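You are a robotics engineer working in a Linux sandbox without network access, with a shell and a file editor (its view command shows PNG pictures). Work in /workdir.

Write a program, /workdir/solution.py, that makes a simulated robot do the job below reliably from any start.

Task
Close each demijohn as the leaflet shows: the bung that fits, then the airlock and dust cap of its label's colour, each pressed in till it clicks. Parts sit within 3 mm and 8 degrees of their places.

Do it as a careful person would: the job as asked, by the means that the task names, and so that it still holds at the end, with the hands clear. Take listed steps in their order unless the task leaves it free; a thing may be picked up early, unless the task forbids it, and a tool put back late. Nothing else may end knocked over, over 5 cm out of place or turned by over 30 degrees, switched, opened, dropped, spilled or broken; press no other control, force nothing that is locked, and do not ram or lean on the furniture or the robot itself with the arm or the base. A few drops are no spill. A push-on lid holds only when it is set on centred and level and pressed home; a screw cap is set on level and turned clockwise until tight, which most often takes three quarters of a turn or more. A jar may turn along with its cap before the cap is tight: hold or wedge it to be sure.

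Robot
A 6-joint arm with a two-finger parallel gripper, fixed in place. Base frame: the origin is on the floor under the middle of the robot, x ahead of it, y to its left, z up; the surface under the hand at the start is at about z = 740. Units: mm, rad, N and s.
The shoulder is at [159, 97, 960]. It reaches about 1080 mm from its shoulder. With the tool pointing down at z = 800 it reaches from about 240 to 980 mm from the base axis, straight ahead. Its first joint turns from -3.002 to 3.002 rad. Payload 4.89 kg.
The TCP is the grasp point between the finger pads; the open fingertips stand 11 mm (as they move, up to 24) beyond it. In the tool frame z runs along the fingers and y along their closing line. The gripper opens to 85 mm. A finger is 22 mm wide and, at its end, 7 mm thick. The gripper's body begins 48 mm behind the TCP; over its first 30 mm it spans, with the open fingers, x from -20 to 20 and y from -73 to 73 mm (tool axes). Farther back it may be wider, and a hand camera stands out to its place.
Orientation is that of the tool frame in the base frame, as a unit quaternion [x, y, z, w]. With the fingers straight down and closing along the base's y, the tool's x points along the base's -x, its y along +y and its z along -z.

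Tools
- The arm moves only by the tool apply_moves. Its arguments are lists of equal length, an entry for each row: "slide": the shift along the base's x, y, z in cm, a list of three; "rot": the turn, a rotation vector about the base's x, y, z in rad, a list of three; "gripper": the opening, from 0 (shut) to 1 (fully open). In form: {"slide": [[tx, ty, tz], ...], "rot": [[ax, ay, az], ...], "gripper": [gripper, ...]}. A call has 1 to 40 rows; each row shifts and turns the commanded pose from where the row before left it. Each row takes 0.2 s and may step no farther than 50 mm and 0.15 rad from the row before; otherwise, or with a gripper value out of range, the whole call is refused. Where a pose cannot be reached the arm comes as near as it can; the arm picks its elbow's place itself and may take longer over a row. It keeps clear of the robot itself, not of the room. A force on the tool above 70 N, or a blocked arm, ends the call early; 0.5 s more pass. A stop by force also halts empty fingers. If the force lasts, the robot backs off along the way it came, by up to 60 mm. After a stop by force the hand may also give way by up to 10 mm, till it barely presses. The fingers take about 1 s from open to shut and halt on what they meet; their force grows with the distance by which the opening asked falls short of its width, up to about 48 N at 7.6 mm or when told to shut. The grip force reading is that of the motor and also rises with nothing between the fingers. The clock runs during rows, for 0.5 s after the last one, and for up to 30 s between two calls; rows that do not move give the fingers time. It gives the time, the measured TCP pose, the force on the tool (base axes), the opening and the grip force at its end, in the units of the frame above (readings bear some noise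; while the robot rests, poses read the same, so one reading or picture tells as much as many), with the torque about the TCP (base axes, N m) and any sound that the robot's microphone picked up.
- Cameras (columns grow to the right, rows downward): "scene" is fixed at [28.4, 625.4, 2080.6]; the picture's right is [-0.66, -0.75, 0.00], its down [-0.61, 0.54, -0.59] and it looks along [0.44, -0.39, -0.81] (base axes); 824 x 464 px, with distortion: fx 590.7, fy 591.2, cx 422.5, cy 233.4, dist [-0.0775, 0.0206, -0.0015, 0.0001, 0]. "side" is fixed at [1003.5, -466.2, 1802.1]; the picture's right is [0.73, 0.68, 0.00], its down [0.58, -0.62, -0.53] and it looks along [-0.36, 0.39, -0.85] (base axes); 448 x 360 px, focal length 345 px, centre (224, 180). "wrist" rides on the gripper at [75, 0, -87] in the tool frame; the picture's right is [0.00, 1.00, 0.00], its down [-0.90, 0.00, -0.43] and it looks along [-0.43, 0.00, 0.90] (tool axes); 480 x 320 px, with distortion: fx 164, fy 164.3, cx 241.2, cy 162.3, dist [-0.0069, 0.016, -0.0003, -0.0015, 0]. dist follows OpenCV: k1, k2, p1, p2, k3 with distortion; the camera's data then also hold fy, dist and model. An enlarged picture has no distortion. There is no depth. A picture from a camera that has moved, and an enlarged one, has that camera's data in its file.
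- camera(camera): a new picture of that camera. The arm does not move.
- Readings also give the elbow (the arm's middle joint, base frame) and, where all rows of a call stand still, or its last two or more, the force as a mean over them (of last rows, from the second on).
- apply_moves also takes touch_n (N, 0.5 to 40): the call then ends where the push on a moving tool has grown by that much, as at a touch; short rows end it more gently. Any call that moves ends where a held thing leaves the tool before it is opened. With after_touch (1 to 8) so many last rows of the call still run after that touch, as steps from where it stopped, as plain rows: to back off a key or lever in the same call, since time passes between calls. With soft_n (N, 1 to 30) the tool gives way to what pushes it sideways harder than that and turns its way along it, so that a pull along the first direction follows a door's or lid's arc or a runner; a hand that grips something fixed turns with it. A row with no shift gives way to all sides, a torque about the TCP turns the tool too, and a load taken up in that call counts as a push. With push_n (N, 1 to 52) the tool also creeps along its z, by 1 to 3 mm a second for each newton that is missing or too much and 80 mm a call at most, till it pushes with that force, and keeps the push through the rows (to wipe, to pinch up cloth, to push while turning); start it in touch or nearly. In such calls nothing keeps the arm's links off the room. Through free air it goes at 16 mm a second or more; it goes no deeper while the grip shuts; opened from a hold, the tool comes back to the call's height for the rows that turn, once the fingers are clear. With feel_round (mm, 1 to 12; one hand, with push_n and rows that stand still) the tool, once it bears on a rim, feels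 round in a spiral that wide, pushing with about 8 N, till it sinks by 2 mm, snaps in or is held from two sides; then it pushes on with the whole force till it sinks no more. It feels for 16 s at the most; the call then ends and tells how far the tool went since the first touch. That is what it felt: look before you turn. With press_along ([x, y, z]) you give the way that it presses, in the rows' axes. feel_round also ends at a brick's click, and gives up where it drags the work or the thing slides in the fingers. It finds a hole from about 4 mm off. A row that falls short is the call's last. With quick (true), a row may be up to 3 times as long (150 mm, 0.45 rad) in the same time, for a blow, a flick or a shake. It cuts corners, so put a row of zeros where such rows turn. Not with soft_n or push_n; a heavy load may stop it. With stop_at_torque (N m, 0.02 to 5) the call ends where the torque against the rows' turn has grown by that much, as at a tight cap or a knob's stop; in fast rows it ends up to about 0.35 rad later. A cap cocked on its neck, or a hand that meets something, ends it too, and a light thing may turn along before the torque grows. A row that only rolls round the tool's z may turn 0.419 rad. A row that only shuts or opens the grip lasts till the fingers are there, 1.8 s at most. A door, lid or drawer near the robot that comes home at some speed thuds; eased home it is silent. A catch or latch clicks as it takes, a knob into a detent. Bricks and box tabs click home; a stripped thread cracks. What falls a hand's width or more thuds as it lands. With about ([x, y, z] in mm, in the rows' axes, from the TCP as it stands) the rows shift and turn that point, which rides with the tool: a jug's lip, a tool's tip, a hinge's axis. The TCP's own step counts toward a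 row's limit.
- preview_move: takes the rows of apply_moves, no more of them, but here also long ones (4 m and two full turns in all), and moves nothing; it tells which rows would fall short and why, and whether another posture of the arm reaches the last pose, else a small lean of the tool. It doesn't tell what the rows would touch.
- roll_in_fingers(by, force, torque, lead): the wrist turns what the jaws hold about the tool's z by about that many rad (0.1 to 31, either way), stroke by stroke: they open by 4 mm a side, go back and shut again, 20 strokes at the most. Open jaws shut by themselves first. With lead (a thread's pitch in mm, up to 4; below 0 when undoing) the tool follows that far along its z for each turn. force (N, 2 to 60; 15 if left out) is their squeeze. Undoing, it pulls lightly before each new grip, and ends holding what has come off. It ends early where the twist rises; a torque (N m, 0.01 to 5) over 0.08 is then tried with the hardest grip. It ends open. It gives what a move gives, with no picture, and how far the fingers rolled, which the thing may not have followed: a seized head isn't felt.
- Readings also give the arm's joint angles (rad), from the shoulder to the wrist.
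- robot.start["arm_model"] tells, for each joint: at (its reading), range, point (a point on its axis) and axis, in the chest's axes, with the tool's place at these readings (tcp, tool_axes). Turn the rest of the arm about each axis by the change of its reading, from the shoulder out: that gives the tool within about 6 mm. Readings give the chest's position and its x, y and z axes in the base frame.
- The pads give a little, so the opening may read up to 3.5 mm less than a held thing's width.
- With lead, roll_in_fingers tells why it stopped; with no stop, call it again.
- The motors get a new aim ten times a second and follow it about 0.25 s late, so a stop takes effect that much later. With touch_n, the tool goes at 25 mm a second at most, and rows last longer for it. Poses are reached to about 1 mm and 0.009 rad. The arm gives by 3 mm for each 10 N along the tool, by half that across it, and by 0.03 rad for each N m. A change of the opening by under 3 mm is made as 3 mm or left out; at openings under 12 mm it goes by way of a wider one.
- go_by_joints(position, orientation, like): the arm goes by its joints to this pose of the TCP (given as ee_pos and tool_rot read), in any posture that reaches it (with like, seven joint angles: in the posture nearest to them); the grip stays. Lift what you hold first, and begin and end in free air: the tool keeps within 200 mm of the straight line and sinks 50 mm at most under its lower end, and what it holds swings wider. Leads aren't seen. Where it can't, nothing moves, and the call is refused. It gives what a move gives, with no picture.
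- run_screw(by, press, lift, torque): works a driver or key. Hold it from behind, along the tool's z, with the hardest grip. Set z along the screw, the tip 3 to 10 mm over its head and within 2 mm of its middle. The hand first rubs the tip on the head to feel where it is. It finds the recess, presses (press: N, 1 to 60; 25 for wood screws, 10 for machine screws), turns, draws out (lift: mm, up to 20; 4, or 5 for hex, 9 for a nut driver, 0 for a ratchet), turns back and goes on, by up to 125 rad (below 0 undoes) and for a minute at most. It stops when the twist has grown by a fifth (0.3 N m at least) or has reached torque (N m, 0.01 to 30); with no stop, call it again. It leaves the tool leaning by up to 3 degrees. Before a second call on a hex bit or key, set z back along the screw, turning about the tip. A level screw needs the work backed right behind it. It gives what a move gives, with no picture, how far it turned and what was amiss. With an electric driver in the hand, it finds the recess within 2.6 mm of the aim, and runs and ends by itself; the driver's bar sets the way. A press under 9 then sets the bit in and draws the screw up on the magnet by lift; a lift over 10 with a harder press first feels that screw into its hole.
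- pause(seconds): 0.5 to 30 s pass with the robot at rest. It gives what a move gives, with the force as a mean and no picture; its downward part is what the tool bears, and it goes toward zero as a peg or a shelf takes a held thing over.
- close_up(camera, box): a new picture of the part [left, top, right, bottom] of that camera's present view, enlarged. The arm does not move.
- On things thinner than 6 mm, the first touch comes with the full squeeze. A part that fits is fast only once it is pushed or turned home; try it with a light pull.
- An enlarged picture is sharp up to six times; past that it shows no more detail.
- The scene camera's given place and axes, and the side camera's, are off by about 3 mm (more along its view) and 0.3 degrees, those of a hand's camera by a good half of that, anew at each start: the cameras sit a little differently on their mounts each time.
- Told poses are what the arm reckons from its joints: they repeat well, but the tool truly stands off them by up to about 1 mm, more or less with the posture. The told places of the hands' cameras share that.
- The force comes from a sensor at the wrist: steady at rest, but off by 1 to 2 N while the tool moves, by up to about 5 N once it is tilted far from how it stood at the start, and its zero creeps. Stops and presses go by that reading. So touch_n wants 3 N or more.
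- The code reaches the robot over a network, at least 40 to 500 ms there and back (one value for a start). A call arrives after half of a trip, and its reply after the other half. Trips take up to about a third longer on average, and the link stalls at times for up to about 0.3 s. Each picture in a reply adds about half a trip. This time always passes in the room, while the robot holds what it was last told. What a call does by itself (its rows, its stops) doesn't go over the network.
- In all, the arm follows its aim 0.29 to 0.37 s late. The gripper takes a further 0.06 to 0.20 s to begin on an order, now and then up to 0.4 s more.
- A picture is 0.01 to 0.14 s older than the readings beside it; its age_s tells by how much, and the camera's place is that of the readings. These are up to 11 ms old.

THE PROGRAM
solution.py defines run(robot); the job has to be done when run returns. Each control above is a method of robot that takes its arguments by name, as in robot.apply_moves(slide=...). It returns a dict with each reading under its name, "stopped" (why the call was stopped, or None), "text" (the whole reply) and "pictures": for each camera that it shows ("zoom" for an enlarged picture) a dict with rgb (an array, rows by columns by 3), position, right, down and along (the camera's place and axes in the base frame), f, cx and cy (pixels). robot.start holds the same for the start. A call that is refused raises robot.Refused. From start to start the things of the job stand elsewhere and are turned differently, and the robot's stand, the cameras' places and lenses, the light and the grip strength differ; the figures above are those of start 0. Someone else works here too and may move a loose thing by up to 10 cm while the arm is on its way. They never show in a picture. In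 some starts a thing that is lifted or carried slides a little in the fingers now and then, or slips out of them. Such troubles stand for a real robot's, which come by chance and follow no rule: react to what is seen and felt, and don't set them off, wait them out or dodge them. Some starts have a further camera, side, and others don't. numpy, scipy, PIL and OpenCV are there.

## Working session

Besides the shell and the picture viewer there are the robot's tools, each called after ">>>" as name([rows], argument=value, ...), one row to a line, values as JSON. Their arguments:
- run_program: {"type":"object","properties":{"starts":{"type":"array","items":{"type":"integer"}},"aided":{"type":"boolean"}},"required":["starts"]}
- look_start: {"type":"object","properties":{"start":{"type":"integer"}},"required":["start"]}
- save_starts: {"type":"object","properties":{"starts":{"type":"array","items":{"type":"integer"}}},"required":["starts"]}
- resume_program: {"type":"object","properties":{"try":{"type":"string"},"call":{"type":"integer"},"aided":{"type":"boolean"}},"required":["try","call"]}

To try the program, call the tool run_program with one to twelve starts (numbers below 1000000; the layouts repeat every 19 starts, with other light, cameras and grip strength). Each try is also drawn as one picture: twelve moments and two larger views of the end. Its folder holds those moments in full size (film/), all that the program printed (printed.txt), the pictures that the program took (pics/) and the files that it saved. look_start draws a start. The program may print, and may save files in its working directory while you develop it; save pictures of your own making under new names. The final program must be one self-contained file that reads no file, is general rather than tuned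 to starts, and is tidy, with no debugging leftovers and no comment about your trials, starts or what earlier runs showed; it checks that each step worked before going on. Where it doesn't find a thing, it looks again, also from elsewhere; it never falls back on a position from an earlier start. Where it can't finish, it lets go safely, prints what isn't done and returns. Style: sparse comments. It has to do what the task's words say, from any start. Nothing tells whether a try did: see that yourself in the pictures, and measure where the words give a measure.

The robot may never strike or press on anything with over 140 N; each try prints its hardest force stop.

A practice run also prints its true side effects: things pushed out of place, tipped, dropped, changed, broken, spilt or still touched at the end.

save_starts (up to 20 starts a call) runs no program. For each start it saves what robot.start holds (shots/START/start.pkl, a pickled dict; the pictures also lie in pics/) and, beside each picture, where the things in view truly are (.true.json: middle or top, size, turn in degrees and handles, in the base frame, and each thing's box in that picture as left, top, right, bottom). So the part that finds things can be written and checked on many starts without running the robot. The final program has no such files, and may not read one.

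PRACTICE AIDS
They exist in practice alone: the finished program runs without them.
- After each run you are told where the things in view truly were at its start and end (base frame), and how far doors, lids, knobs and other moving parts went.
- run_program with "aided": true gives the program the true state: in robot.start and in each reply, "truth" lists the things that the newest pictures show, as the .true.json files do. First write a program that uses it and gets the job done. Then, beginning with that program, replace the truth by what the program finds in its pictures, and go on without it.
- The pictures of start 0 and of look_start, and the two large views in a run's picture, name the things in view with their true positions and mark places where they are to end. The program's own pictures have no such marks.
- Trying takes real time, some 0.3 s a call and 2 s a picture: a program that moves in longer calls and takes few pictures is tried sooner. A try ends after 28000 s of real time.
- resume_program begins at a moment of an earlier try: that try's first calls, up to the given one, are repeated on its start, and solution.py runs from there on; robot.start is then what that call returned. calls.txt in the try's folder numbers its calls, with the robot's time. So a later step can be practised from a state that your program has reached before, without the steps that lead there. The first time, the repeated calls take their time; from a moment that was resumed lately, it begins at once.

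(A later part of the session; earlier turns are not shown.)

```bash
cd /workdir; cat dev/d_vision.py
```

```text
class View:
    """A picture with its camera."""

    def __init__(self, picture):
        self.position = np.array(picture["position"], float)
        self.axes = np.column_stack([picture[key] for key in ("right", "down", "along")])
        self.focal = np.array([picture["f"], picture.get("fy", picture["f"])], float)
        self.centre = np.array([picture["cx"], picture["cy"]], float)
        self.dist = np.array(picture.get("dist", np.zeros(5)), float)
        self.rgb = np.asarray(picture["rgb"], np.float32) / 255
        self.size = np.array(self.rgb.shape[1::-1])
        self.masks, self.fields = {}, {}
        smooth = np.clip(cv2.GaussianBlur(self.rgb, (0, 0), 0.7), 0, 1)
        hue, saturation, self.value = cv2.split(cv2.cvtColor(smooth, cv2.COLOR_RGB2HSV))
        wood = saturation[(np.abs(hue - 36) < 12) & (saturation > 0.18) & (self.value > 0.35)]
        if wood.size > 0.1 * hue.size:      # strong light washes colours out: bring the wood back to its own
            smooth **= np.clip(np.log(1 - WOOD_SATURATION) / np.log(1.001 - np.median(wood)), 0.9, 1.8)
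        self.hue, self.saturation, _ = cv2.split(cv2.cvtColor(smooth, cv2.COLOR_RGB2HSV))

    def project(self, points):
        local = (points - self.position) @ self.axes
        flat = local[..., :2] / np.maximum(local[..., 2:], 1e-3)
        r2 = np.minimum((flat * flat).sum(-1, keepdims=True), 4)
        return self.centre + self.focal * flat * (1 + self.dist[0] * r2 + self.dist[1] * r2 * r2)

    def behind(self, point, z):
        """The point at height z that appears where this one does."""
        return point + (self.position - point) * (z - point[2]) / (self.position[2] - point[2])

    def shows(self, pixels, border=0):
        return ((pixels >= border) & (pixels <= self.size - 1 - border)).all(-1)

    def sample(self, image, points):
        """An image's values where the points appear; zero outside the picture."""
        pixels = np.clip(self.project(points), -9, 9999).astype(np.float32).reshape(-1, points.shape[-2], 2)
        values = cv2.remap(np.asarray(image, np.float32), pixels, None, cv2.INTER_LINEAR)
        return values.reshape(points.shape[:-1] + image.shape[2:])

    def mask(self, colour):
        if colour in self.masks:
            return self.masks[colour]
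        if colour == "lip":     # the deepest green in a close picture of a neck
            red, green, _ = cv2.split(cv2.GaussianBlur(self.rgb, (0, 0), 1))
            mask = green - red > max(0.6 * np.percentile(green - red, 98.5), 0.06)
        else:
            (hue_from, hue_to), (least, most), darkest = COLOURS[colour]
            mask = (((self.hue - hue_from) % 360 <= hue_to - hue_from) & (self.saturation >= least)
                    & (self.saturation <= most) & (self.value >= darkest))
        return self.masks.setdefault(colour, mask.astype(np.float32))

    def patches(self, mask, z):
        """The middles at height z of a mask's patches, and their areas in square mm."""
        _, _, stats, middles = cv2.connectedComponentsWithStats(mask.astype(np.uint8))
        for pixels, middle in zip(stats[1:, cv2.CC_STAT_AREA], middles[1:]):
            ray = self.axes @ np.r_[(middle - self.centre) / self.focal, 1]
            if ray[2] < -0.1:
                depth = (z - self.position[2]) / ray[2]
                yield self.position + depth * ray, pixels * depth ** 2 / self.focal.prod() / length(ray)

    def holes(self, z):
        """Small dark spots in something of the wood's colour, as points at height z."""
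        span = 2 * int(8 * self.focal[0] / (self.position[2] - z)) + 3
        around = cv2.morphologyEx(self.value, cv2.MORPH_CLOSE, np.ones((span, span)))
        ring = 10 * heading(np.arange(12) * np.pi / 6)
        return [spot for spot, area in self.patches(self.value < 0.55 * around, z)
                if 12 < area < 170 and self.sample(self.mask("tan"), spot + ring).mean() > 0.7]

    def bumps(self, z):
        """Places at height z where light and shade stand out from the even wood, the plainest first."""
        span = 2 * int(13 * self.focal[0] / (self.position[2] - z)) + 3
        even = cv2.medianBlur((self.value * 255).astype(np.uint8), 2 * span + 1) / 255
        contrast = cv2.GaussianBlur(np.minimum(np.abs(self.value - even) / (even + 0.05), 0.3), (0, 0), span / 3)
        peaks = (contrast == cv2.dilate(contrast, np.ones((span, span)))) & (contrast > 0.05)
        spots = [spot for spot, _ in self.patches(peaks & (cv2.blur(self.mask("tan"), (span, span)) > 0.7), z)]
        return sorted(spots, key=lambda spot: -self.sample(contrast, spot[None])[0])

    def edge_normals(self, points, tangents):
        """What the edge field reads where an edge runs along these tangents."""
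        run = unit(self.project(points + 0.1 * tangents) - self.project(points))
        return np.column_stack([run[:, 1] ** 2 - run[:, 0] ** 2, -2 * run[:, 0] * run[:, 1]])

    def edge_field(self, blur):
        """Edges as doubled-angle vectors, weak and strong ones alike near unit length."""
        if blur not in self.fields:
            smooth = cv2.GaussianBlur(self.rgb, (0, 0), blur) * blur * 2.5 / 8
            gx, gy = cv2.Sobel(smooth, -1, 1, 0), cv2.Sobel(smooth, -1, 0, 1)
            xx, yy, xy = (gx * gx).sum(-1), (gy * gy).sum(-1), (gx * gy).sum(-1)
            strength = np.sqrt(xx + yy) + 1e-6
            nearby = cv2.dilate(strength, np.ones((2 * int(2 * blur) + 1,) * 2))
            self.fields[blur] = np.dstack([xx - yy, 2 * xy]) / (strength * (nearby + 0.05))[..., None]
        return self.fields[blur]


def refine(score, mean, root, count=300, keep=25):
    """One round of a cross-entropy search: the new mean and spread."""
    samples = mean + RANDOM.standard_normal((count, len(mean))) @ root.T
    best = samples[np.argsort(-score(samples))[:keep]]
    spread = 0.6 * np.cov(best.T) + 0.4 * (best - mean).T @ (best - mean) / keep + 0.05 * root @ root.T
    return best.mean(0), np.linalg.cholesky(spread)


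@dataclass
class Fit:
    centre: np.ndarray
    axis: np.ndarray
    edge: float = 0.0   # how well the model's edges lie on the picture's
    fill: float = 0.0   # share of the model that has the right colour
    spill: float = 0.0  # share of its surroundings that has it too
    echo: float = 0.0   # how well the edges still match a little way off, as they do on straight lines

    @property
    def score(self):
        return self.edge + 0.5 * (self.fill - self.spill)

    def convincing(self, colour, least_edge=0.28):
        """Cork has the table's colour, so its edges alone must tell; the bungs' colours are common in a room."""
        if colour == "tan":
            return self.edge > max(least_edge, self.echo + 0.13) and self.fill > 0.6
        if colour in ("white", "orange"):
            least_edge = max(least_edge, self.echo + 0.13 + 0.5 * self.spill)
        return self.edge > least_edge and self.fill > 0.3 and self.spill < 0.5 * self.fill


class Outline:
    """How a shape in some pose looks in a picture: its edges, and points in and round its silhouette.
    hidden tells which points the picture can't show; squash is a linear map that deforms the shape."""

    def __init__(self, view, shape, middle, axis, hidden=None, squash=np.eye(3), count=500):
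        eye = np.linalg.solve(squash, view.position - middle)
        points, tangents = shape.edges(axis, eye)
        sheet = RANDOM.uniform(-1, 1, (count, 2)) @ np.array(across(unit(eye))) * (shape.size + 4)
        rays = sheet[:, None] + np.linspace(-1, 1, 40)[:, None] * shape.size * unit(sheet - eye)[:, None]
        inside = shape.covers(rays, axis, shape.section).any(1)

        def shown(offsets):
            placed = middle + offsets @ squash
            return view.shows(view.project(placed), 2) & (True if hidden is None else ~hidden(placed))

        seen, usable = shown(points), shown(sheet)
        self.view, self.middle, self.colour = view, middle, view.mask(shape.colour)
        self.points, self.sheet, self.inside = points[seen] @ squash, sheet[usable] @ squash, inside[usable]
        self.normals = view.edge_normals(middle + self.points, tangents[seen] @ squash)
        self.visible = seen.sum() >= 20 and min(self.inside.sum(), (~self.inside).sum()) >= count / 50

    def match(self, shifts, spins, blur):
        """Edge, fill and spill of the shape when it is shifted and turned in these ways."""
        placed = self.middle + shifts[:, None] + np.vstack([self.points, self.sheet]) @ np.swapaxes(turn(spins), 1, 2)
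        edge = (self.view.sample(self.view.edge_field(blur), placed[:, :len(self.points)]) * self.normals).sum(-1)
        tint = self.view.sample(self.colour, placed[:, len(self.points):])
        return edge.mean(1), tint[:, self.inside].mean(1), tint[:, ~self.inside].mean(1)


def fit(view, shape, centre, axis, shifts, spins=(), by_colour=True, rounds=10, **options):
    """Fit a shape to a picture. It may move by about these shifts and turn by about these rotation vectors."""
    spins = np.reshape(spins, (-1, 3))
    moves, spins = np.vstack([shifts, 0 * spins]), np.vstack([0 * shifts, spins])
    mean, root = np.zeros(len(moves)), np.eye(len(moves))
    scale = view.focal[0] / length(view.position - centre)
    for step in range(rounds + 1):
        middle, up = centre + mean @ moves, turn(mean @ spins) @ axis
        outline = Outline(view, shape, middle, up, **options)
        if not outline.visible:
            return Fit(middle, up)
        unsure = scale * (np.linalg.norm(root.T @ moves) + np.linalg.norm(root.T @ spins) * shape.half) / 2
        blur = 1.2 if step > rounds - 3 else float(1.2 * 2 ** np.clip(np.round(np.log2(unsure / 3)), 0, 2))

        def score(samples):
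            edge, fill, spill = outline.match((samples - mean) @ moves, (samples - mean) @ spins, blur)
            return edge + (by_colour and step < rounds - 3) * (fill - spill) - 0.004 * (samples ** 2).sum(1)

        if step < rounds:
            mean, root = refine(score, mean, root)
    aside = 7 * heading(np.arange(36) * np.pi / 18) @ view.axes.T
    edge, fill, spill = outline.match(np.vstack([np.zeros(3), aside]), np.zeros((1, 3)), 1.2)
    return Fit(middle, up, edge[0], fill[0], spill[0], edge[1:].max())


def crate_guesses(views, middle, table):
    """Places and long directions where three green necks stand in a row on wood, the likeliest first."""
    cell = 8.0
    floor = grid(middle * [1, 1, 0] + table * UP, 1100, cell)
    jar, wood = np.zeros(floor.shape[:2], np.float32), np.zeros(floor.shape[:2], np.float32)
    for view in views:
        lip = cv2.blur(view.sample(view.mask("green"), floor + (NECK_HEIGHT - 4) * UP), (5, 5))
        glass = view.sample(view.mask("glass"), floor + (NECK_HEIGHT - 55) * UP)
        jar += (lip + 0.2) * np.maximum(cv2.blur(glass, (9, 9)) - cv2.blur(glass, (41, 41)), 0)
        wood += view.sample(view.mask("wood"), floor)
    wood = cv2.blur(np.minimum(wood, 1), (5, 5))

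    def shifted(image, by):
        return ndimage.shift(image, -np.round(by[:2] / cell), order=0)

    angles = np.radians(np.arange(0, 180, 5))
    scores = []
    for along, side in zip(heading(angles), heading(angles + np.pi / 2)):
        row = sum(np.sqrt(np.abs(shifted(jar, k * NECK_PITCH * along))) for k in (-1, 0, 1))
        left, right = (sum(shifted(wood, k * 170 * along + s * off * side) for k in (-1, 0, 1) for off in (140, 240))
                       for s in (-1, 1))
        scores.append(row * np.minimum(np.minimum(left, right), 2.5))
    in_reach = np.abs(length((floor - middle)[..., :2]) - 630) < 300
    best, angle = np.max(scores, 0) * in_reach, angles[np.argmax(scores, 0)]
    peaks = np.argwhere((best == ndimage.maximum_filter(best, 31)) & (best > 0.3 * best.max()))
    peaks = sorted(map(tuple, peaks), key=lambda peak: -best[peak])
    return [(floor[peak], heading(angle[peak])) for peak in peaks[:3]]


def resting_axes(part, axis):
    """The ways in which a part can rest that look much like this one."""
    if abs(axis[2]) > 0.7:
        return [-UP] if part.kind == "airlock" else [UP, -UP]
    level = unit(axis * [1, 1, 0])
    others = {"bung": [np.cos(BUNG_LEAN) * level + np.sin(BUNG_LEAN) * UP], "airlock": [], "cap": [-level]}
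    return [level] + others[part.kind]


def recognise(view, part, spot, floor, hidden):
    """The part's best fit to a picture, among all the ways that it can rest on a floor near a spot."""
    shifts = grid(np.zeros(3), 28, 2).reshape(-1, 3)
    seeds = []
    for direction in (UP, *heading(np.arange(20) * np.pi / 10)):
        found = []
        for axis in resting_axes(part, direction):
            middle = view.behind(spot, floor + part.shape.depth(axis))
            outline = Outline(view, part.shape, middle, axis, hidden, count=150)
            if outline.visible:
                edge, fill, spill = outline.match(shifts, np.zeros((1, 3)), 2.4)
                scores = edge + 0.7 * (part.colour != "tan") * (fill - spill)
                found.append((scores.max() + 0.1 * abs(direction[2]), middle + shifts[np.argmax(scores)], axis))
        seeds += sorted(found, key=lambda seed: -seed[0])[:1]
    fits = [fit_resting(view, part, *seed[1:], floor, hidden) for seed in sorted(seeds, key=lambda seed: -seed[0])[:4]]
    return max(fits, key=lambda found: found.score, default=Fit(spot, UP))


def fit_resting(view, part, centre, axis, floor, hidden, unsure=2):
    """Fit a part that rests on a floor in about this pose; of a standing one, also tell which end is up."""
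    standing = abs(axis[2]) > 0.7
    shifts, spins = np.diag([unsure, unsure, 0.7]), [] if standing else [0.12 * UP]
    fits = [fit(view, part.shape, view.behind(centre, floor + part.shape.depth(way)), way, shifts, spins,
                by_colour=part.colour != "tan", hidden=hidden) for way in resting_axes(part, axis)]
    if standing and part.telltale:
        angles = np.arange(48) * np.pi / 24
        ring = fits[1].centre - part.telltale[0] * UP + part.telltale[1] * heading(angles)
        normals = view.edge_normals(ring, heading(angles + np.pi / 2))
        if np.percentile((view.sample(view.edge_field(1.2), ring) * normals).sum(1), 30) > 0.17:
            return fits[1]
    return max(fits, key=lambda found: found.edge)


def fit_lips(view, lips, guess):
    """The best fit of each size of lip to a picture of a neck from above."""
    rings = ndimage.binary_fill_holes(ndimage.binary_closing(view.mask("lip"), iterations=2))
    spots = [spot for spot, area in view.patches(rings, guess[2]) if 500 < area < 2500][:2] or [guess]
    return [max((fit(view, lip, spot + rise * UP, UP, np.diag([3, 3, 3])) for spot in spots for rise in (-4, 4)),
                key=lambda found: found.score) for lip in lips]


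def find_leaflet(views, middle, back):
    """The middle of the leaflet's lower edge and the direction of that edge, or None."""
    papers = [cv2.GaussianBlur(np.clip(2 * view.rgb.min(-1) - view.rgb.max(-1), 0, 1), (0, 0), 0.7) for view in views]
    steps, ones = np.linspace(-0.9, 0.9, 8), np.ones(8)
    border = np.column_stack([np.r_[steps, steps, -ones, ones], np.r_[-ones, ones, steps, steps]])
    outward = np.trunc(border)

    def score(samples, margin):
        along = heading(samples[:, 2:])
        up = np.sin(LEAFLET_LEAN) * np.cross(along, UP) + np.cos(LEAFLET_LEAN) * UP
        foot = middle + np.pad(samples[:, None, :2], ((0, 0), (0, 0), (0, 1)))
        inner, outer = ((border + (0, 1)) * LEAFLET_SIZE / 2 + sign * margin * outward for sign in (-1, 1))
        inner, outer = (foot + on[:, :1] * along + on[:, 1:] * up for on in (inner, outer))
        return sum((np.clip(view.sample(paper, inner) - view.sample(paper, outer), -0.3, 0.3)
                    * view.shows(view.project(outer))).mean(1) for view, paper in zip(views, papers))

    facing = np.arctan2(back[1], back[0]) + np.pi / 2
    samples = (0, 0, facing) + RANDOM.uniform(-1, 1, (30000, 3)) * (750, 750, 0.8)
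    found = []
    for mean in samples[np.argsort(-score(samples, 40))[:8]]:
        root = np.diag([25, 25, 0.12])
        for margin in (30, 25, 20, 15, 10, 8, 6, 5, 5):
            mean, root = refine(lambda tried: score(tried, margin), mean, root)
        found.append((score(mean[None], 6)[0], *mean))
    contrast, x, y, angle = max(found)
    return (middle + (x, y, 0), heading(angle)) if contrast > 0.12 else None


def find_block(views, table):
    """The airlock block, by its row of three holes: its middle and long direction, or None."""
    for view in views:
        holes = view.holes(table + BLOCK_HEIGHT)
        for a, b in itertools.combinations(holes, 2):
            if abs(length(a - b) - 2 * BLOCK_PITCH) < 8 and any(length(c - (a + b) / 2) < 5 for c in holes):
                return (a + b) / 2 - BLOCK_HEIGHT * UP, unit(b - a)
    return None


def read_labels(views, jars):
    """The label colours of the demijohns, in their order."""
    colours = ("red", "yellow", "blue")
    spokes = heading(np.arange(48) * np.pi / 24)
    votes = np.zeros((3, 3))
    for view, (i, jar) in itertools.product(views, enumerate(jars)):
        band = jar.rim - LABEL_BELOW_RIM * UP + BODY_RADIUS * spokes
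        facing = (unit(view.position - band) * spokes).sum(1) > 0.25
        votes[i] += [view.sample(view.mask(colour), band) @ facing for colour in colours]
    order = max(itertools.permutations(range(3)), key=lambda order: np.sqrt(votes[range(3), order]).sum())
    if np.sort(votes[range(3), order])[1] < 4:
        raise Trouble("the labels can't be read")
    return [colours[k] for k in order]


class Eyes:
    """Takes enlarged pictures with the hand's camera."""

    def __init__(self, robot, arm):
        self.robot, self.arm = robot, arm
        self.lens = View(robot.start["pictures"]["wrist"])
        self.mount = arm.R.T @ (self.lens.position - arm.p)
        self.mount_axes = arm.R.T @ self.lens.axes
        self.error = np.zeros(3)    # told place of the camera less its true one, in the tool frame

    def take(self, box):
        box = [int(round(edge)) for edge in box]
        view = View(self.robot.close_up(camera="wrist", box=box)["pictures"]["zoom"])
        view.position -= self.arm.R @ self.error
        return view

    def overviews(self):
        """New pictures of the fixed cameras."""
        names = [name for name in self.robot.start["pictures"] if name != "wrist"]
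        return [View(self.robot.camera(camera=name)["pictures"][name]) for name in names]

    def behind_hand(self, points):
        """Which points the fingers or the palm hide from the camera."""
        arm, eye = self.arm, self.mount - self.error
        rays = (points - arm.p) @ arm.R - eye
        share = (np.linspace(-1, 1, 7)[:, None] * (FINGER_HALF_WIDTH + 1) - eye[0]) / np.minimum(rays[:, 0], -1e-3)
        x, y, z = np.moveaxis(eye + np.minimum(share, 1)[..., None] * rays, -1, 0)
        finger = (np.abs(y) > arm.gap / 2 - 1.2) & (np.abs(y) < arm.gap / 2 + 40) & (z < tip_depth(arm.gap) + 1.5)
        return ((np.abs(x) < FINGER_HALF_WIDTH + 1.1) & (finger | (z < -44))).any(0)

    def wide(self):
        """All that the camera sees above the open fingers."""
        width, height = self.lens.size
        return self.take((0.22 * width, 4, 0.78 * width, 0.57 * height))

    def close(self, point, radius):
        """A picture that holds a ball of this radius round the point."""
        self.lens.position = self.arm.p + self.arm.R @ (self.mount - self.error)
        self.lens.axes = self.arm.R @ self.mount_axes
        size = self.lens.size
        ball = self.lens.project(point + radius * np.vstack([self.lens.axes.T[:2], -self.lens.axes.T[:2]]))
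        half = np.clip((np.ptp(ball, axis=0) / size).max(), 1 / 6, 1) * size / 2
        middle = np.clip(ball.mean(0), half, size - half)
        return self.take(np.r_[middle - half, middle + half])
```

```bash
cd /workdir; cat -n dev/e_job.py | sed -n 1,300p
```

```text
     1	class Job:
     2	    def __init__(self, robot):
     3	        self.robot = robot
     4	        self.parts = make_parts()
     5	        self.room = Room(self.parts)
     6	        self.kinematics = Kinematics(robot.start)
     7	        self.plan = Planner(self.kinematics, self.room)
     8	        self.arm = Arm(robot, self.kinematics)
     9	        self.eyes = Eyes(robot, self.arm)
    10	        self.held, self.hold = None, None
    11	        self.sightings = []     # of the necks: (which one, the tool's orientation, where it seemed to be)
    12	
    13	    # Moving
    14	
    15	    def travel(self, p, R):
    16	        goal, margin = self.kinematics.inverse(p, R)
    17	        if margin < -0.03:
    18	            raise Trouble("a pose is out of reach")
    19	        load = self.hold.balls(self.held) if self.held else ()
    20	        self.arm.follow(self.plan.route(self.arm.joints, goal, self.arm.gap, load, self.held))
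    21	
    22	    def look_from_above(self, spot, height, facing=None):
    23	        """Bring the camera over a spot, or as near to that as the arm reaches."""
    24	        out = unit((spot - self.kinematics.base) * [1, 1, 0])
    25	        bearing = np.arctan2(out[1], out[0])
    26	        poses = []
    27	        for yaw, lean, short in itertools.product(np.radians(np.arange(-165, 166, 15)), np.radians([0, 12, 24, 36]),
    28	                                                  np.arange(0, 0.9, 0.1)):
    29	            R = turn(lean * np.cross(out, UP)) @ turn((bearing + yaw) * UP) @ TOOL_DOWN
    30	            camera = spot + height * (UP - short * out)
    31	            sight = R.T @ unit(spot - camera)
    32	            off_middle = np.hypot(np.arctan2(-sight[0], sight[2]) - 0.14, 0.6 * sight[1])
    33	            if off_middle < 0.33:
    34	                cost = 8 * short + 2 * off_middle + (0 if facing is None else 2 * (lean - R[:, 0] @ facing))
    35	                poses.append((camera - R @ self.eyes.mount, R, cost))
    36	        p, R, cost = (np.array(column) for column in zip(*poses))
    37	        q, clear, margin = self.plan.rate(p, R, np.zeros((1, 3)), FULL_GAP)
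    38	        cost = cost + self.plan.penalty(clear - 15, margin) + 0.3 * np.abs(q - self.arm.joints).max(1)
    39	        if not np.isfinite(cost.min()):
    40	            raise Trouble("there is no place to look from")
    41	        self.arm.fingers(FULL_GAP)
    42	        self.travel(p[np.argmin(cost)], R[np.argmin(cost)])
    43	
    44	    def press_pose(self, point, gap, jar=None):
    45	        """A pose with the fingertips straight down on a point."""
    46	        tips = Hold(np.array([0, 0, tip_depth(gap)]), -UP, gap - PLAY)
    47	        cost, p, R = self.plan.puts(tips, point, UP, jar, self.arm.joints)
    48	        if not np.isfinite(cost):
    49	            raise Trouble("there is no room for the hand")
    50	        return p, R
    51	
    52	    # Looking round
    53	
    54	    def find_demijohns(self):
    55	        views = [View(picture) for picture in self.robot.start["pictures"].values()]
    56	        base = self.kinematics.base * [1, 1, 0]
    57	        for bearing in (0, 0.9, -0.9, None):
    58	            for middle, along in crate_guesses(views, base, self.room.table):
    59	                try:
    60	                    self.measure_necks(middle, along)
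    61	                    return views
    62	                except Trouble as why:
    63	                    print(f"looking again: {why}")
    64	            if bearing is not None:
    65	                self.look_from_above(base + 520 * heading(bearing) + self.room.table * UP, 560)
    66	                views = self.eyes.overviews() + views[-3:] + [self.eyes.wide()]
    67	        raise Trouble("the demijohns were not found")
    68	
    69	    def measure_necks(self, middle, along):
    70	        """Look down each neck; the middle one also with the hand turned round, which shows the camera's error."""
    71	        room, lips = self.room, make_lips()
    72	        room.crate = (middle, along)
    73	        room.jars = [Demijohn(middle + k * NECK_PITCH * along + NECK_HEIGHT * UP) for k in (-1, 0, 1)]
    74	        looks = []
    75	        for i, side in ((0, 1), (1, 1), (1, -1), (2, -1)):
    76	            jar = room.jars[i]
    77	            self.look_from_above(jar.rim, 190, side * along)
    78	            fits = fit_lips(self.eyes.close(jar.rim, 45), lips, jar.rim)
    79	            if not any(found.convincing("lip") for found in fits):
    80	                raise Trouble("no neck is there")
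    81	            jar.rim[:2] = max(fits, key=lambda found: found.score).centre[:2]
    82	            looks.append((i, self.arm.R, fits))
    83	
    84	        def mismatch(order):
    85	            """A lip of the wrong size fits only at another height than its neighbours."""
    86	            chosen = [fits[order[i]] for i, _, fits in looks]
    87	            doubts = sum(not found.convincing("lip") for found in chosen)
    88	            return np.ptp([found.centre[2] for found in chosen]) + 20 * doubts
    89	
    90	        order = min(itertools.permutations(range(3)), key=mismatch)
    91	        if mismatch(order) > 10:
    92	            raise Trouble("the necks' sizes aren't clear")
    93	        for jar, k in zip(room.jars, order):
    94	            jar.lip = lips[k]
    95	        self.sightings = [(i, R, fits[order[i]].centre) for i, R, fits in looks]
    96	        self.calibrate()
    97	
    98	    def calibrate(self, table=None):
    99	        """Solve for the necks' places and the camera's error; its height needs the table's, as felt."""
   100	        rows, values = [np.c_[np.zeros((3, 7)), 0.05 * np.eye(3)]], [np.zeros(3)]
   101	        for i, R, seen in self.sightings:
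   102	            rows.append(np.c_[np.eye(3, 2) @ np.eye(6)[2 * i:2 * i + 2], UP, R])
   103	            values.append(seen)
   104	        if table is not None:
   105	            rows.append(100 * np.eye(10)[6:7])
   106	            values.append([100 * (table + NECK_HEIGHT)])
   107	        solution = np.linalg.lstsq(np.vstack(rows), np.concatenate(values), rcond=None)[0]
   108	        room, rims = self.room, np.c_[solution[:6].reshape(3, 2), np.full(3, solution[6])]
   109	        self.eyes.error = solution[7:]
   110	        rise, room.table = solution[6] - NECK_HEIGHT - room.table, solution[6] - NECK_HEIGHT
   111	        room.crate = (rims.mean(0) - NECK_HEIGHT * UP, unit(rims[2] - rims[0]))
   112	        for jar, rim in zip(room.jars, rims):
   113	            jar.rim = rim
   114	        for point in [part.centre for part in self.parts] + [thing[0] for thing in (room.block, room.leaflet) if thing]:
   115	            if point is not None:
   116	                point[2] += rise
   117	
   118	    def feel_table(self):
   119	        arm = self.arm
   120	        for spot in self.free_spots()[:40:10]:
   121	            self.look_from_above(spot, 200)
   122	            if self.is_bare(spot):
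   123	                p, R = self.press_pose(spot, 40)
   124	                arm.fingers(40)
   125	                self.travel(p + 30 * UP, R)
   126	                arm.reach(p + 14 * UP)
   127	                touched = not arm.line(p - 12 * UP, step=2, touch_n=4)
   128	                table = arm.p[2] - tip_depth(arm.gap)
   129	                arm.reach(p + 30 * UP, within=4)
   130	                if touched:
   131	                    return self.calibrate(table)
   132	        raise Trouble("the table's top was not felt")
   133	
   134	    def is_bare(self, spot):
   135	        view = self.eyes.close(spot, 70)
   136	        patch = grid(spot, 45, 3).reshape(-1, 3)
   137	        patch = patch[view.shows(view.project(patch), 2) & ~self.eyes.behind_hand(patch)]
   138	        holes = [hole for hole in view.holes(spot[2] + 27) if length(hole - spot) < 75]
   139	        return len(patch) > 300 and view.sample(view.mask("tan"), patch).mean() > 0.93 and not holes
   140	
   141	    def survey_spots(self):
   142	        middle, along = self.room.crate
   143	        along = along * np.sign(along @ (self.arm.p - middle))
   144	        return [middle + a * along + b * self.room.back
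   145	                for a, b in ((310, -150), (310, 140), (0, 160), (0, -160), (-310, -150), (-310, 140))]
   146	
   147	    def survey(self, views):
   148	        """Look over the table: for what is in the way, the labels and the parts."""
   149	        room = self.room
   150	        room.leaflet = find_leaflet(views, room.crate[0], room.back)
   151	        wides = []
   152	        for spot in self.survey_spots():
   153	            self.look_from_above(spot, 470)
   154	            wides.append(self.eyes.wide())
   155	            room.block = room.block or find_block(wides[-1:], room.table)
   156	            self.spot([part for part in self.parts if part.centre is None], wides[-1])
   157	        views = views + wides + self.eyes.overviews()
   158	        room.leaflet = find_leaflet(views, room.crate[0], room.back)
   159	        room.chart(views)
   160	        for part in self.parts:
   161	            if part.centre is not None and not room.on_map(room.to_edge, part.centre) > 0:
   162	                part.centre = part.last_seen = None
   163	        for jar, colour in zip(room.jars, read_labels(views, room.jars)):
   164	            jar.colour = colour
   165	
   166	    def candidates(self, view, part):
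   167	        """Places in a picture where the part might be, the likeliest first."""
   168	        room, bumps = self.room, []
   169	        if part.colour == "tan":
   170	            spots = [hole for hole in view.holes(room.table + 2 * part.half)
   171	                     if room.block is None or to_box(hole, *room.block, BLOCK_HALF, 60) > 0]
   172	            if part.last_seen is not None:      # it may lie on its side, with no hole in view
   173	                bumps = [bump for bump in view.bumps(room.table + 15) if room.distance(bump) > 10]
   174	        else:
   175	            mask = ndimage.binary_opening(view.mask(part.colour))
   176	            spots = [spot for spot, area in view.patches(mask, room.table + 15) if 200 < area < 3500]
   177	        if part.last_seen is not None:
   178	            spots.sort(key=lambda spot: length(spot - part.last_seen))
   179	        known = part.mistaken + [other.centre for other in self.parts if other is not part and other.centre is not None]
   180	        return [spot for spot in spots + bumps if not room.hides(view.position, spot)
   181	                and (room.to_edge is None or room.on_map(room.to_edge, spot) > 0)
   182	                and all(length((spot - centre)[:2]) > 15 for centre in known)]
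   183	
   184	    def spot(self, parts, wide):
   185	        """Look closely at whatever might be one of these parts."""
   186	        seen = []
   187	        for part in parts:
   188	            for spot in self.candidates(wide, part)[:5]:
   189	                view = next((view for place, view in seen if length(place - spot) < 10), None)
   190	                if view is None:
   191	                    view = self.eyes.close(spot, 55)
   192	                    seen.append((spot, view))
   193	                if self.accept(part, recognise(view, part, spot, self.room.table, self.eyes.behind_hand), 0.34):
   194	                    break
   195	
   196	    def accept(self, part, found, least_edge):
   197	        if not found.convincing(part.colour, least_edge) or self.room.distance(found.centre, loose=False) < 0:
   198	            return False
   199	        part.centre, part.axis, part.last_seen = found.centre, found.axis, found.centre
   200	        return True
   201	
   202	    def search_places(self, part):
   203	        """Where to look, and from how high: near where it was, where the fixed cameras hint at it, then everywhere."""
   204	        middle, along = self.room.crate
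   205	        near = middle if part.last_seen is None else part.last_seen
   206	        yield near, 400
   207	        hints = [spot for view in self.eyes.overviews() for spot in self.candidates(view, part)[:3]]
   208	        visited = []
   209	        for spot in sorted(hints, key=lambda spot: length(spot - near)):
   210	            if all(length(spot - other) > 60 for other in visited):
   211	                visited.append(spot)
   212	                yield spot, 330
   213	        for spot in sorted(self.survey_spots(), key=lambda spot: length(spot - near)):
   214	            yield spot, 470
   215	        for a, b in ((-150, 260), (150, 130), (150, -300), (550, -250), (550, 150),
   216	                     (-150, -300), (-550, -250), (-550, 150)):
   217	            yield middle + a * along + b * self.room.back, 380
   218	
   219	    def search(self, part):
   220	        """Find a part that isn't where it was."""
   221	        for spot, height in self.search_places(part):
   222	            with contextlib.suppress(Trouble):
   223	                self.look_from_above(np.r_[spot[:2], self.room.table], height)
   224	                wide = self.eyes.wide()
   225	                self.room.block = find_block([wide], self.room.table) or self.room.block
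   226	                self.spot([part], wide)
   227	            if part.centre is not None:
   228	                return
   229	        if not part.mistaken:
   230	            raise Lost("it was not found")
   231	        part.mistaken = []
   232	        self.search(part)
   233	
   234	    def locate(self, part):
   235	        """Look at the part from just before the grasp."""
   236	        view = self.eyes.close(part.centre, part.shape.size + 20)
   237	        table, hidden = self.room.table, self.eyes.behind_hand
   238	        if self.accept(part, fit_resting(view, part, part.centre, part.axis, table, hidden, 3), 0.3):
   239	            return True
   240	        place, part.centre = part.centre, None
   241	        for spot in [place] + self.candidates(view, part)[:2]:
   242	            if self.accept(part, recognise(view, part, spot, table, hidden), 0.3):
   243	                return True
   244	        part.mistaken.append(place)
   245	        return False
   246	
   247	    def measure_hold(self):
   248	        """See how the part sits in the fingers; False if that isn't clear."""
   249	        arm, hold, part = self.arm, self.hold, self.held
   250	        if not self.gripping(hold):
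   251	            raise Trouble("it has left the fingers")
   252	        centre, axis = arm.p + arm.R @ hold.centre, arm.R @ hold.axis
   253	        view = self.eyes.close(centre, part.shape.size + 10)
   254	        ray, hinge = unit(centre - view.position), arm.R[:, 1]
   255	        squash = np.eye(3) - part.soft * max(1 - arm.gap / hold.width, 0) * np.outer(hinge, hinge)
   256	
   257	        def refit(angle, aside, along, spins, by_colour):
   258	            shifts = np.array([aside * np.cross(ray, hinge), along * ray, 0.7 * hinge])
   259	            return fit(view, part.shape, centre, turn(angle * hinge) @ axis, shifts, np.outer(spins, hinge), by_colour,
   260	                       hidden=self.eyes.behind_hand, squash=squash)
   261	
   262	        best = refit(0, 2, 0.4, [], False)
   263	        stands_out = part.colour != "tan" and best.spill < 0.5
   264	
   265	        def merit(found):
   266	            return found.score if stands_out else found.edge
   267	
   268	        angles = [0] if best.edge > 0.4 else [0, -0.3, 0.3, -0.7, 0.7]
   269	        slid = max((refit(angle, 4, 4, [0.12], stands_out) for angle in angles), key=merit)
   270	        if merit(slid) > merit(best) + 0.08:
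   271	            best = slid
   272	        if best.edge > 0.28:
   273	            hold.centre, hold.axis = arm.R.T @ (best.centre - arm.p), arm.R.T @ best.axis
   274	        return best.edge > 0.28
   275	
   276	    def measure_mouth(self, jar):
   277	        """The middle of the opening that takes the next part."""
   278	        shape = jar.fitted[-1].shape if jar.fitted else jar.lip
   279	        mouth, top = jar.top, shape.corners[:, 0].max()
   280	        sunk = mouth[2] - top - shape.half + jar.fitted[-1].sinks if jar.fitted else 0
   281	        view = self.eyes.close(mouth - 5 * UP, 34)
   282	        found = fit(view, shape, mouth - top * UP, UP, np.diag([2, 2, 1.0]), by_colour=self.arm.R[2, 2] < -0.8,
   283	                    hidden=lambda points: (points[:, 2] < sunk) | self.eyes.behind_hand(points))
   284	        if found.edge < 0.18 or length(found.centre + top * UP - mouth) > 6:
   285	            raise Trouble(f"the {jar.colour} demijohn's opening doesn't look as it should")
   286	        return found.centre + top * UP
   287	
   288	    # Taking and putting down
   289	
   290	    def seat(self, part, jar):
   291	        """Where the part's middle is when it is home."""
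   292	        return jar.top + (part.half - part.sinks) * UP
   293	
   294	    def direct_grasp(self, part, jar, grasps):
   295	        """The best grasp from which the part can go straight into its seat: (cost, p, R, hold)."""
   296	        best, put_cost, seat = (np.inf,), {}, self.seat(part, jar)
   297	        for cost, p, R, hold in grasps:
   298	            slant = round(np.degrees(np.arctan2(-hold.axis[0], -hold.axis[2])))
   299	            if cost < best[0] and -40 < slant < 100 and not hold.by_ends:
   300	                if slant not in put_cost:
```

```bash
cd /workdir; cat -n dev/e_job.py | sed -n 300,560p; cat dev/z_spy.py
```

```text
   300	                if slant not in put_cost:
   301	                    put_cost[slant] = self.plan.puts(hold, seat, UP, jar)[0] + 0.012 * max(slant - 60, 0)
   302	                if cost + put_cost[slant] < best[0]:
   303	                    best = (cost + put_cost[slant], p, R, hold)
   304	        return best
   305	
   306	    def pick(self, part, jar=None):
   307	        """Take the part; True if the grasp lets it go straight into the jar's seat."""
   308	        arm = self.arm
   309	        for _ in range(5):
   310	            if part.centre is None:
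   311	                self.search(part)
   312	            grasps = self.plan.grasps(part)
   313	            if not grasps:
   314	                if part.blocked:
   315	                    raise Lost("it can't be grasped where it lies")
   316	                part.blocked, part.centre = True, None
   317	                continue
   318	            direct = self.direct_grasp(part, jar, grasps) if jar else (np.inf,)
   319	            straight = direct[0] < grasps[0][0] + 3
   320	            _, p, R, hold = direct if straight else grasps[0]
   321	            part.shunned.append(R)
   322	            self.travel(p - 55 * R[:, 2], R)
   323	            arm.fingers(hold.gap)
   324	            part.shunned.pop()
   325	            centre, axis = part.centre, part.axis
   326	            if self.locate(part) and length(part.centre - centre) < 5 and part.axis @ axis > 0.99:
   327	                break
   328	        else:
   329	            raise Trouble("it doesn't stay in place")
   330	        R = swing(axis, part.axis) @ R
   331	        p = part.centre - R @ hold.centre
   332	        arm.reach(p - 42 * R[:, 2], R)
   333	        arrived = arm.line(p, step=5, touch_n=6) or length(arm.p - p) < 3
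   334	        if arrived:
   335	            hold.centre = arm.R.T @ (part.centre - arm.p) * [1, 0, 1]
   336	            hold.axis = unit(arm.R.T @ part.axis * ([0, 1, 0] if hold.by_ends else [1, 0, 1]))
   337	            arm.fingers(0.0 if part.kind == "airlock" and not hold.by_ends else hold.width - 6)
   338	        if not arrived or not self.gripping(hold):
   339	            arm.fingers(hold.gap)
   340	            arm.reach(p - 55 * R[:, 2], within=4)
   341	            part.shunned.append(R)
   342	            raise Trouble("the fingers did not get hold of it")
   343	        self.held, self.hold = part, hold
   344	        part.centre, part.shunned, part.mistaken, part.blocked = None, [], [], False
   345	        arm.reach(arm.p - 40 * R[:, 2], within=4)
   346	        return straight
   347	
   348	    def gripping(self, hold):
   349	        return hold.width - 5 < self.arm.gap < hold.width + 4 and self.arm.squeeze > 3
   350	
   351	    def check_hand(self):
   352	        """Notice that the held part is gone, and where it would have fallen."""
   353	        if self.held:
   354	            self.arm.stay()
   355	            if not self.gripping(self.hold):
   356	                self.held.last_seen, self.held = self.arm.p, None
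   357	
   358	    def let_go(self):
   359	        self.held.last_seen, self.held = self.arm.p, None
   360	        self.arm.fingers(self.hold.gap)
   361	        self.arm.reach(self.arm.p - 45 * self.arm.R[:, 2], within=4)
   362	
   363	    def free_spots(self):
   364	        """Places on bare table with room for the hand, the handiest first."""
   365	        room = self.room
   366	        spots = grid(room.crate[0], 500, 20).reshape(-1, 3)
   367	        spots = spots[(room.on_map(room.to_edge, spots) > 110) & ((spots - room.crate[0]) @ room.back < 0)]
   368	        space = np.minimum(room.distance(spots + 15 * UP), room.distance(spots + 15 * UP, loose=False) - 40)
   369	        reach = length((spots - self.kinematics.base)[:, :2])
   370	        cost = 150 / np.maximum(space - 35, 1) + np.abs(reach - 540) / 60 + length(spots - self.arm.p) / 300
   371	        cost += np.maximum(580 - length(spots[:, :2] - MAST), 0) / 50
   372	        return spots[np.argsort(cost)]
   373	
   374	    def put_down(self):
   375	        """Set the held part down where, and in such a way that, it is easy to take again."""
   376	        part, arm = self.held, self.arm
   377	        for centre, axis in self.resting_poses(part):
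   378	            cost, p, R = self.plan.puts(self.hold, centre, axis, near=arm.joints)
   379	            if cost < 2.5 and self.plan.tips_clear(p, R, self.hold.gap):
   380	                break
   381	        else:
   382	            raise Trouble(f"there is no place to put the {part.name} down")
   383	        self.travel(p + 40 * UP, R)
   384	        self.measure_hold()
   385	        level = swing(arm.R @ self.hold.axis, axis) @ arm.R
   386	        if self.plan.tips_clear(centre - level @ self.hold.centre, level, self.hold.gap):
   387	            R = level
   388	        p = centre - R @ self.hold.centre
   389	        arm.reach(p + 30 * UP, R, within=3)
   390	        arm.line(p - 4 * UP, step=3, touch_n=4)
   391	        self.let_go()
   392	        part.centre, part.axis = centre, axis
   393	
   394	    def resting_poses(self, part):
   395	        """Middles and axes with which the part could rest on free table, the most useful first."""
   396	        spots = self.free_spots()[:80:5]
   397	        stands = part.kind != "airlock"
   398	        for spot in spots:
   399	            if stands:
   400	                yield spot + part.half * UP, UP
   401	            inward = unit((self.kinematics.base - spot) * [1, 1, 0])
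   402	            for angle in np.radians([0, 30, -30, 60, -60, 90, -90]):
   403	                yield spot + part.radius * UP, turn(angle * UP) @ inward
   404	        if stands:
   405	            yield from ((spot + part.half * UP, -UP) for spot in spots)
   406	
   407	    # Fitting
   408	
   409	    def insert(self, part, jar):
   410	        """Bring the held part into its seat as far as the fingers allow."""
   411	        arm = self.arm
   412	        for _ in range(4):
   413	            for _ in range(3):
   414	                cost, p, R = self.plan.puts(self.hold, self.seat(part, jar), UP, jar, arm.joints)
   415	                if not np.isfinite(cost):
   416	                    return False
   417	                self.travel(p + (part.sinks + 26) * UP + self.look_offset(R), R)
   418	                if not self.measure_hold() and not part.doubted:
   419	                    part.doubted = True
   420	                    return False
   421	                if (arm.R @ self.hold.axis)[2] > 0.9994:
   422	                    break
   423	            mouth = self.measure_mouth(jar)
   424	            foot = self.hold.centre - part.half * self.hold.axis
   425	            arm.reach(mouth + 22 * UP - arm.R @ foot, within=3)
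   426	            arm.reach(mouth + 5 * UP - arm.R @ foot, within=0.7)
   427	            arm.line(arm.p - (part.sinks + 8) * UP, step=2, touch_n=12)
   428	            self.log("depth", part.name, round(mouth[2] - (arm.p + arm.R @ foot)[2], 1), arm.force)
   429	            if mouth[2] - (arm.p + arm.R @ foot)[2] < part.sinks / 2:
   430	                arm.stay(push_n=12, feel_round=4, press_along=[0, 0, -1])
   431	                self.log("felt", round(mouth[2] - (arm.p + arm.R @ foot)[2], 1), arm.force, arm.p + arm.R @ foot - mouth)
   432	            if mouth[2] - (arm.p + arm.R @ foot)[2] > part.sinks / 2:
   433	                return True
   434	            arm.reach(arm.p + 28 * UP, within=4)
   435	        return False
   436	
   437	    @staticmethod
   438	    def look_offset(R):
   439	        """A level step aside that shows the camera both the held part and what lies below it."""
   440	        return -unit((R[:, 0] + R[:, 2]) * [1, 1, 0]) * (40 if R[2, 2] < -0.8 else 25)
   441	
   442	    def press(self, limit):
   443	        """Push down in steps till a click is heard or the force is reached."""
   444	        arm, clicks = self.arm, self.arm.clicks
   445	        for _ in range(14):
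   446	            if arm.clicks > clicks or arm.force[2] > limit or not arm.rows(-3.5 * UP, np.zeros(3)):
   447	                break
   448	        self.log("pressed", arm.p, arm.force, arm.clicks > clicks)
   449	
   450	    def press_from_above(self, part, jar):
   451	        """Press the part home with the fingertips; tells how far it then stands proud."""
   452	        arm = self.arm
   453	        gap = 22.0 if part.kind == "airlock" else 13.0
   454	        p, R = self.press_pose(jar.top, gap, jar)
   455	        arm.fingers(gap)
   456	        self.travel(p + 28 * UP, R)
   457	        arm.reach(p + 20 * UP)
   458	        if not arm.line(p - 3 * UP, step=2, touch_n=5):
   459	            self.log("touch top", arm.p - p, arm.force)
   460	            self.press(55)
   461	        proud = arm.p[2] - p[2]
   462	        self.log("top at", arm.p - p)
   463	        arm.reach(p + 28 * UP, within=4)
   464	        return proud
   465	
   466	    def mount(self, part, jar):
   467	        """One attempt to bring the part from wherever it is into its seat."""
   468	        arm = self.arm
   469	        if not part.inserted:
   470	            if not (self.held or self.pick(part, jar)) or self.hold.by_ends:
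   471	                return self.put_down()
   472	            part.clicks_before = arm.clicks
   473	            if not self.insert(part, jar):
   474	                return self.put_down()
   475	            if part.kind == "airlock" and arm.clicks == part.clicks_before:
   476	                self.press(40)
   477	            part.inserted = True
   478	            jar.fitted.append(part)
   479	            self.let_go()
   480	        if arm.clicks == part.clicks_before:
   481	            proud = self.press_from_above(part, jar)
   482	            if arm.clicks == part.clicks_before and proud < -2:
   483	                part.inserted = False
   484	                jar.fitted.pop()
   485	                raise Trouble("it is not in its seat")
   486	            if arm.clicks == part.clicks_before and proud > 0.5:
   487	                raise Trouble("it did not click")
   488	        part.home = True
   489	
   490	    def persist(self, part, step, done, attempts=14):
   491	        """Repeat a step till it is done, starting each time from what the hand really holds."""
   492	        for _ in range(attempts):
   493	            try:
   494	                if done():
   495	                    return
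   496	                self.check_hand()
   497	                if self.held not in (None, part):
   498	                    self.put_down()
   499	                step()
   500	            except Trouble as why:
   501	                print(f"{part.name}: {why}")
   502	                if isinstance(why, Lost):
   503	                    return
   504	
   505	    def awkward(self, part):
   506	        """Whether the demijohns will be in the way of taking the part, once its turn has come."""
   507	        if part.centre is None or part.inserted:
   508	            return False
   509	        self.room.least_stack = STACK_HEIGHTS[part.kind]
   510	        grasps = self.plan.grasps(part)
   511	        self.room.least_stack = 0.0
   512	        return not grasps or (grasps[0][0] > 2.2 and grasps[0][0] > self.plan.grasps(part)[0][0] + 0.7)
   513	
   514	    def fetch(self, part):
   515	        if not self.held:
   516	            self.pick(part)
   517	        self.put_down()
   518	
   519	    def prepare(self, part):
   520	        """Find the part, and bring it to the front while that is still easy."""
   521	        if part.centre is None and not part.inserted:
   522	            self.persist(part, lambda: self.search(part), lambda: part.centre is not None, 1)
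   523	        if self.awkward(part):
   524	            self.log("fetching", part.name)
   525	            self.persist(part, lambda: self.fetch(part), lambda: part.centre is not None and not self.awkward(part), 4)
   526	
   527	    def work(self):
   528	        self.survey(self.find_demijohns())
   529	        self.feel_table()
   530	        by_size = sorted(self.room.jars, key=lambda jar: -jar.lip.radius)
   531	        jar_of = dict(zip([part for part in self.parts if part.kind == "bung"], by_size))
   532	        jar_of.update({part: jar for part in self.parts for jar in by_size if part.colour == jar.colour})
   533	        for level, kind in enumerate(STACK_HEIGHTS):
   534	            for part in self.parts:
   535	                self.prepare(part)
   536	            todo = [part for part in self.parts
   537	                    if part.kind == kind and sum(below.home for below in jar_of[part].fitted) == level]
   538	            todo.sort(key=lambda part: -length(jar_of[part].rim - self.kinematics.base))
   539	            for part in todo + todo:    # the farthest first; a second round for what did not work
   540	                self.persist(part, lambda: self.mount(part, jar_of[part]), lambda: part.home)
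   541	
   542	    def finish(self):
   543	        """Put down what is still held and take the hand clear."""
   544	        if self.held:
   545	            self.persist(self.held, lambda: self.held and self.put_down(), lambda: not self.held, 3)
   546	        if self.room.crate is not None and not self.held:
   547	            self.look_from_above(self.room.crate[0] - 200 * self.room.back, 480)
   548	
   549	
   550	def run(robot):
   551	    job = Job(robot)
   552	    for step in (job.work, job.finish):
   553	        try:
   554	            step()
   555	        except (Trouble, robot.Refused) as why:
   556	            print(f"stopped: {why}")
   557	    left = [part.name for part in job.parts if not part.home]
   558	    print("not done: " + ", ".join(left) if left else "all three demijohns are closed")


import pickle, traceback, time as _time
np.set_printoptions(precision=1, suppress=True, linewidth=170)
_LOG=open('log.txt','w'); _CALLS=open('texts.txt','w'); _print=print
def print(*a):
    _print(*a); _print('>>',*a,file=_LOG,flush=True)
class Spy:
    def __init__(s,robot):
        s.robot=robot; s.start=robot.start; s.Refused=robot.Refused; s.meta=[]; s.tag=None; s.now={}; s.truth={t['name']:t for t in s.start.get('truth',[])}; s.n=0; s.last=s.start; s.job=None; s.drops={}; s.rng=np.random.default_rng(int(_time.time()))
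    def log(s,*a): _print('[%d p%d t%s]'%(s.n,len(s.meta)-1,s.last.get('time')),*a,file=_LOG,flush=True)
    def __getattr__(s,name):
        def f(**kw):
            held=s.job.held
            if DROPS and held and name=='apply_moves' and len(kw['slide'])>12 and len(kw)==3 and s.drops.get(held.name,0)<DROPS:
                s.drops[held.name]=s.drops.get(held.name,0)+1; g=kw['gripper'][0]; k=int(s.rng.integers(4,len(kw['slide'])-4))
                kw=dict(slide=kw['slide'][:k+3],rot=kw['rot'][:k+3],gripper=[g]*k+[0.65]*3); r=s.robot.apply_moves(**kw)
                r=s.robot.apply_moves(slide=[[0,0,0]],rot=[[0,0,0]],gripper=[g]); r['stopped']='forced drop'; s.log('DROP',held.name,k)
            else: r=getattr(s.robot,name)(**kw)
            s.n+=1
            if 'ee_pos' in r: s.last=r
            _print(s.n,name,{k:v for k,v in kw.items() if k not in('slide','rot','gripper')},(len(kw['slide']),np.sum(kw['slide'],0)*10,round(kw['gripper'][-1]*85,1)) if 'slide' in kw else '',' | '.join(l for l in r['text'].split('\n') if not l.startswith(('chest','elbow','joints allow','truth'))) if not r.get('pictures') else '',file=_CALLS,flush=True)
            if r.get('pictures'):
                s.now={t['name']:t for t in r.get('truth',[])}
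                for n,t in s.now.items():
                    old=s.truth.get(n)
                    if old and t['centre'][2]<775 and old['centre'][2]<775 and np.linalg.norm(np.subtract(t['centre'],old['centre']))>5: s.log('TRUE MOVE',n,old['centre'],t['centre'],t['tilt'])
                s.truth.update(s.now)
                pic=list(r['pictures'].values())[0]
                s.meta.append(dict(call=s.n,tag=s.tag,truth=s.now,p=s.last['ee_pos'],quat=s.last['tool_rot'],gap=s.last['finger_gap'],err=s.job.eyes.error.copy(),table=s.job.room.table,pic={**pic,'rgb':cv2.imencode('.png',pic['rgb'])[1]}))
            if r.get('heard') or (r['stopped'] and 'as much as was asked' not in r['stopped']): s.log('HEARD',r.get('heard'),'STOP',r['stopped'],'gap',r.get('finger_gap'),'at',r.get('ee_pos'),'F',r.get('force'))
            return r
        return f
def truth_pose(t):
    y,k=np.radians(t['yaw']),np.radians(t['tilt'])
    return np.array(t['centre']),np.array([np.sin(y)*np.sin(k),-np.cos(y)*np.sin(k),np.cos(k)])
_fit=fit
def fit(*a,**k):
    f=_fit(*a,**k); FITS.append(f); return f
FITS=[]
def fs(f): return 'e%.2f f%.2f s%.2f x%.2f'%(f.edge,f.fill,f.spill,f.echo)
_Job=Job
class Job(_Job):
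    def __init__(self,robot):
        spy=Spy(robot); spy.job=self; super().__init__(spy); self.log=spy.log; JOBS.append(self)
    def err(self,part,c,a):
        t=self.robot.now.get(part.name)
        if not t: return ''
        tc,ta=truth_pose(t); return 'ERR %s %.1fdeg'%(c-tc,np.degrees(np.arccos(np.clip(ta@a,-1,1))) if t['tilt']>60 or t['tilt']<1 else abs(np.degrees(np.arccos(min(a[2],1)))-t['tilt']))
    def measure_necks(self,m,a):
        self.robot.tag=('neck',m,a); super().measure_necks(m,a); self.log('necks',[s[2] for s in self.sightings],[j.lip.radius.item() for j in self.room.jars])
    def calibrate(self,table=None):
        super().calibrate(table); self.log('calibrated',self.eyes.error,'table %.1f'%self.room.table,'crate',self.room.crate[0],'pitch',np.linalg.norm(np.diff([j.rim for j in self.room.jars],axis=0),axis=1))
    def survey(self,v):
        self.robot.tag=('wide',); super().survey(v); self.log('survey',[j.colour for j in self.room.jars],'block',self.room.block,'leaflet',self.room.leaflet,'missing',[p.name for p in self.parts if p.centre is None])
    def spot(self,parts,wide):
        self.robot.tag=('far',); super().spot(parts,wide); self.robot.tag=('wide',)
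    def is_bare(self,spot):
        self.robot.tag=('bare',spot); r=super().is_bare(spot); self.log('bare',spot,r); return r
    def accept(self,part,f,*a):
        r=super().accept(part,f,*a); self.log('accept' if r else 'reject',part.name,fs(f),f.centre,f.axis,self.err(part,f.centre,f.axis)); return r
    def search(self,part):
        self.robot.tag=('wide',); self.log('SEARCH',part.name,part.last_seen); super().search(part)
    def locate(self,part):
        self.robot.tag=('locate',part.name,part.centre,part.axis); return super().locate(part)
    def pick(self,part,jar=None):
        r=super().pick(part,jar); self.log('picked',part.name,'straight',r,'hold',self.hold.centre,self.hold.axis,'gap',self.arm.gap,self.arm.squeeze); return r
    def put_down(self):
        self.log('put down',self.held.name); super().put_down()
    def measure_hold(self):
        h,part,arm=self.hold,self.held,self.arm; c,a=h.centre,h.axis; self.robot.tag=('hold',part.name,c,a); n=len(FITS)
        try: return super().measure_hold()
        finally: self.log('hold',part.name,[fs(f) for f in FITS[n:]],'moved',h.centre-c,'turned %.1f'%np.degrees(np.arccos(min(a@h.axis,1))),'gap',arm.gap,arm.squeeze,self.err(part,arm.p+arm.R@h.centre,arm.R@h.axis))
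    def measure_mouth(self,jar):
        self.robot.tag=('mouth',jar.fitted[-1].name if jar.fitted else jar.lip.radius.item(),jar.rim+jar.stack*UP)
        try: m=super().measure_mouth(jar); self.log('mouth off',m-jar.rim-jar.stack*UP); return m+MISS*heading(RANDOM.uniform(0,6.3))
        finally: self.log('mouth',fs(FITS[-1]),self.err(jar.fitted[-1],FITS[-1].centre,UP) if jar.fitted else '')
JOBS=[]; MISS=0.0; DROPS=0
_run=run
def run(robot):
    try: _run(robot)
    except Exception: print(traceback.format_exc())
    finally:
        spy=JOBS[0].robot; pickle.dump(spy.meta,open('meta.pkl','wb')); print('calls',spy.n,'pics',len(spy.meta),'cpu %.0f'%_time.process_time())
```

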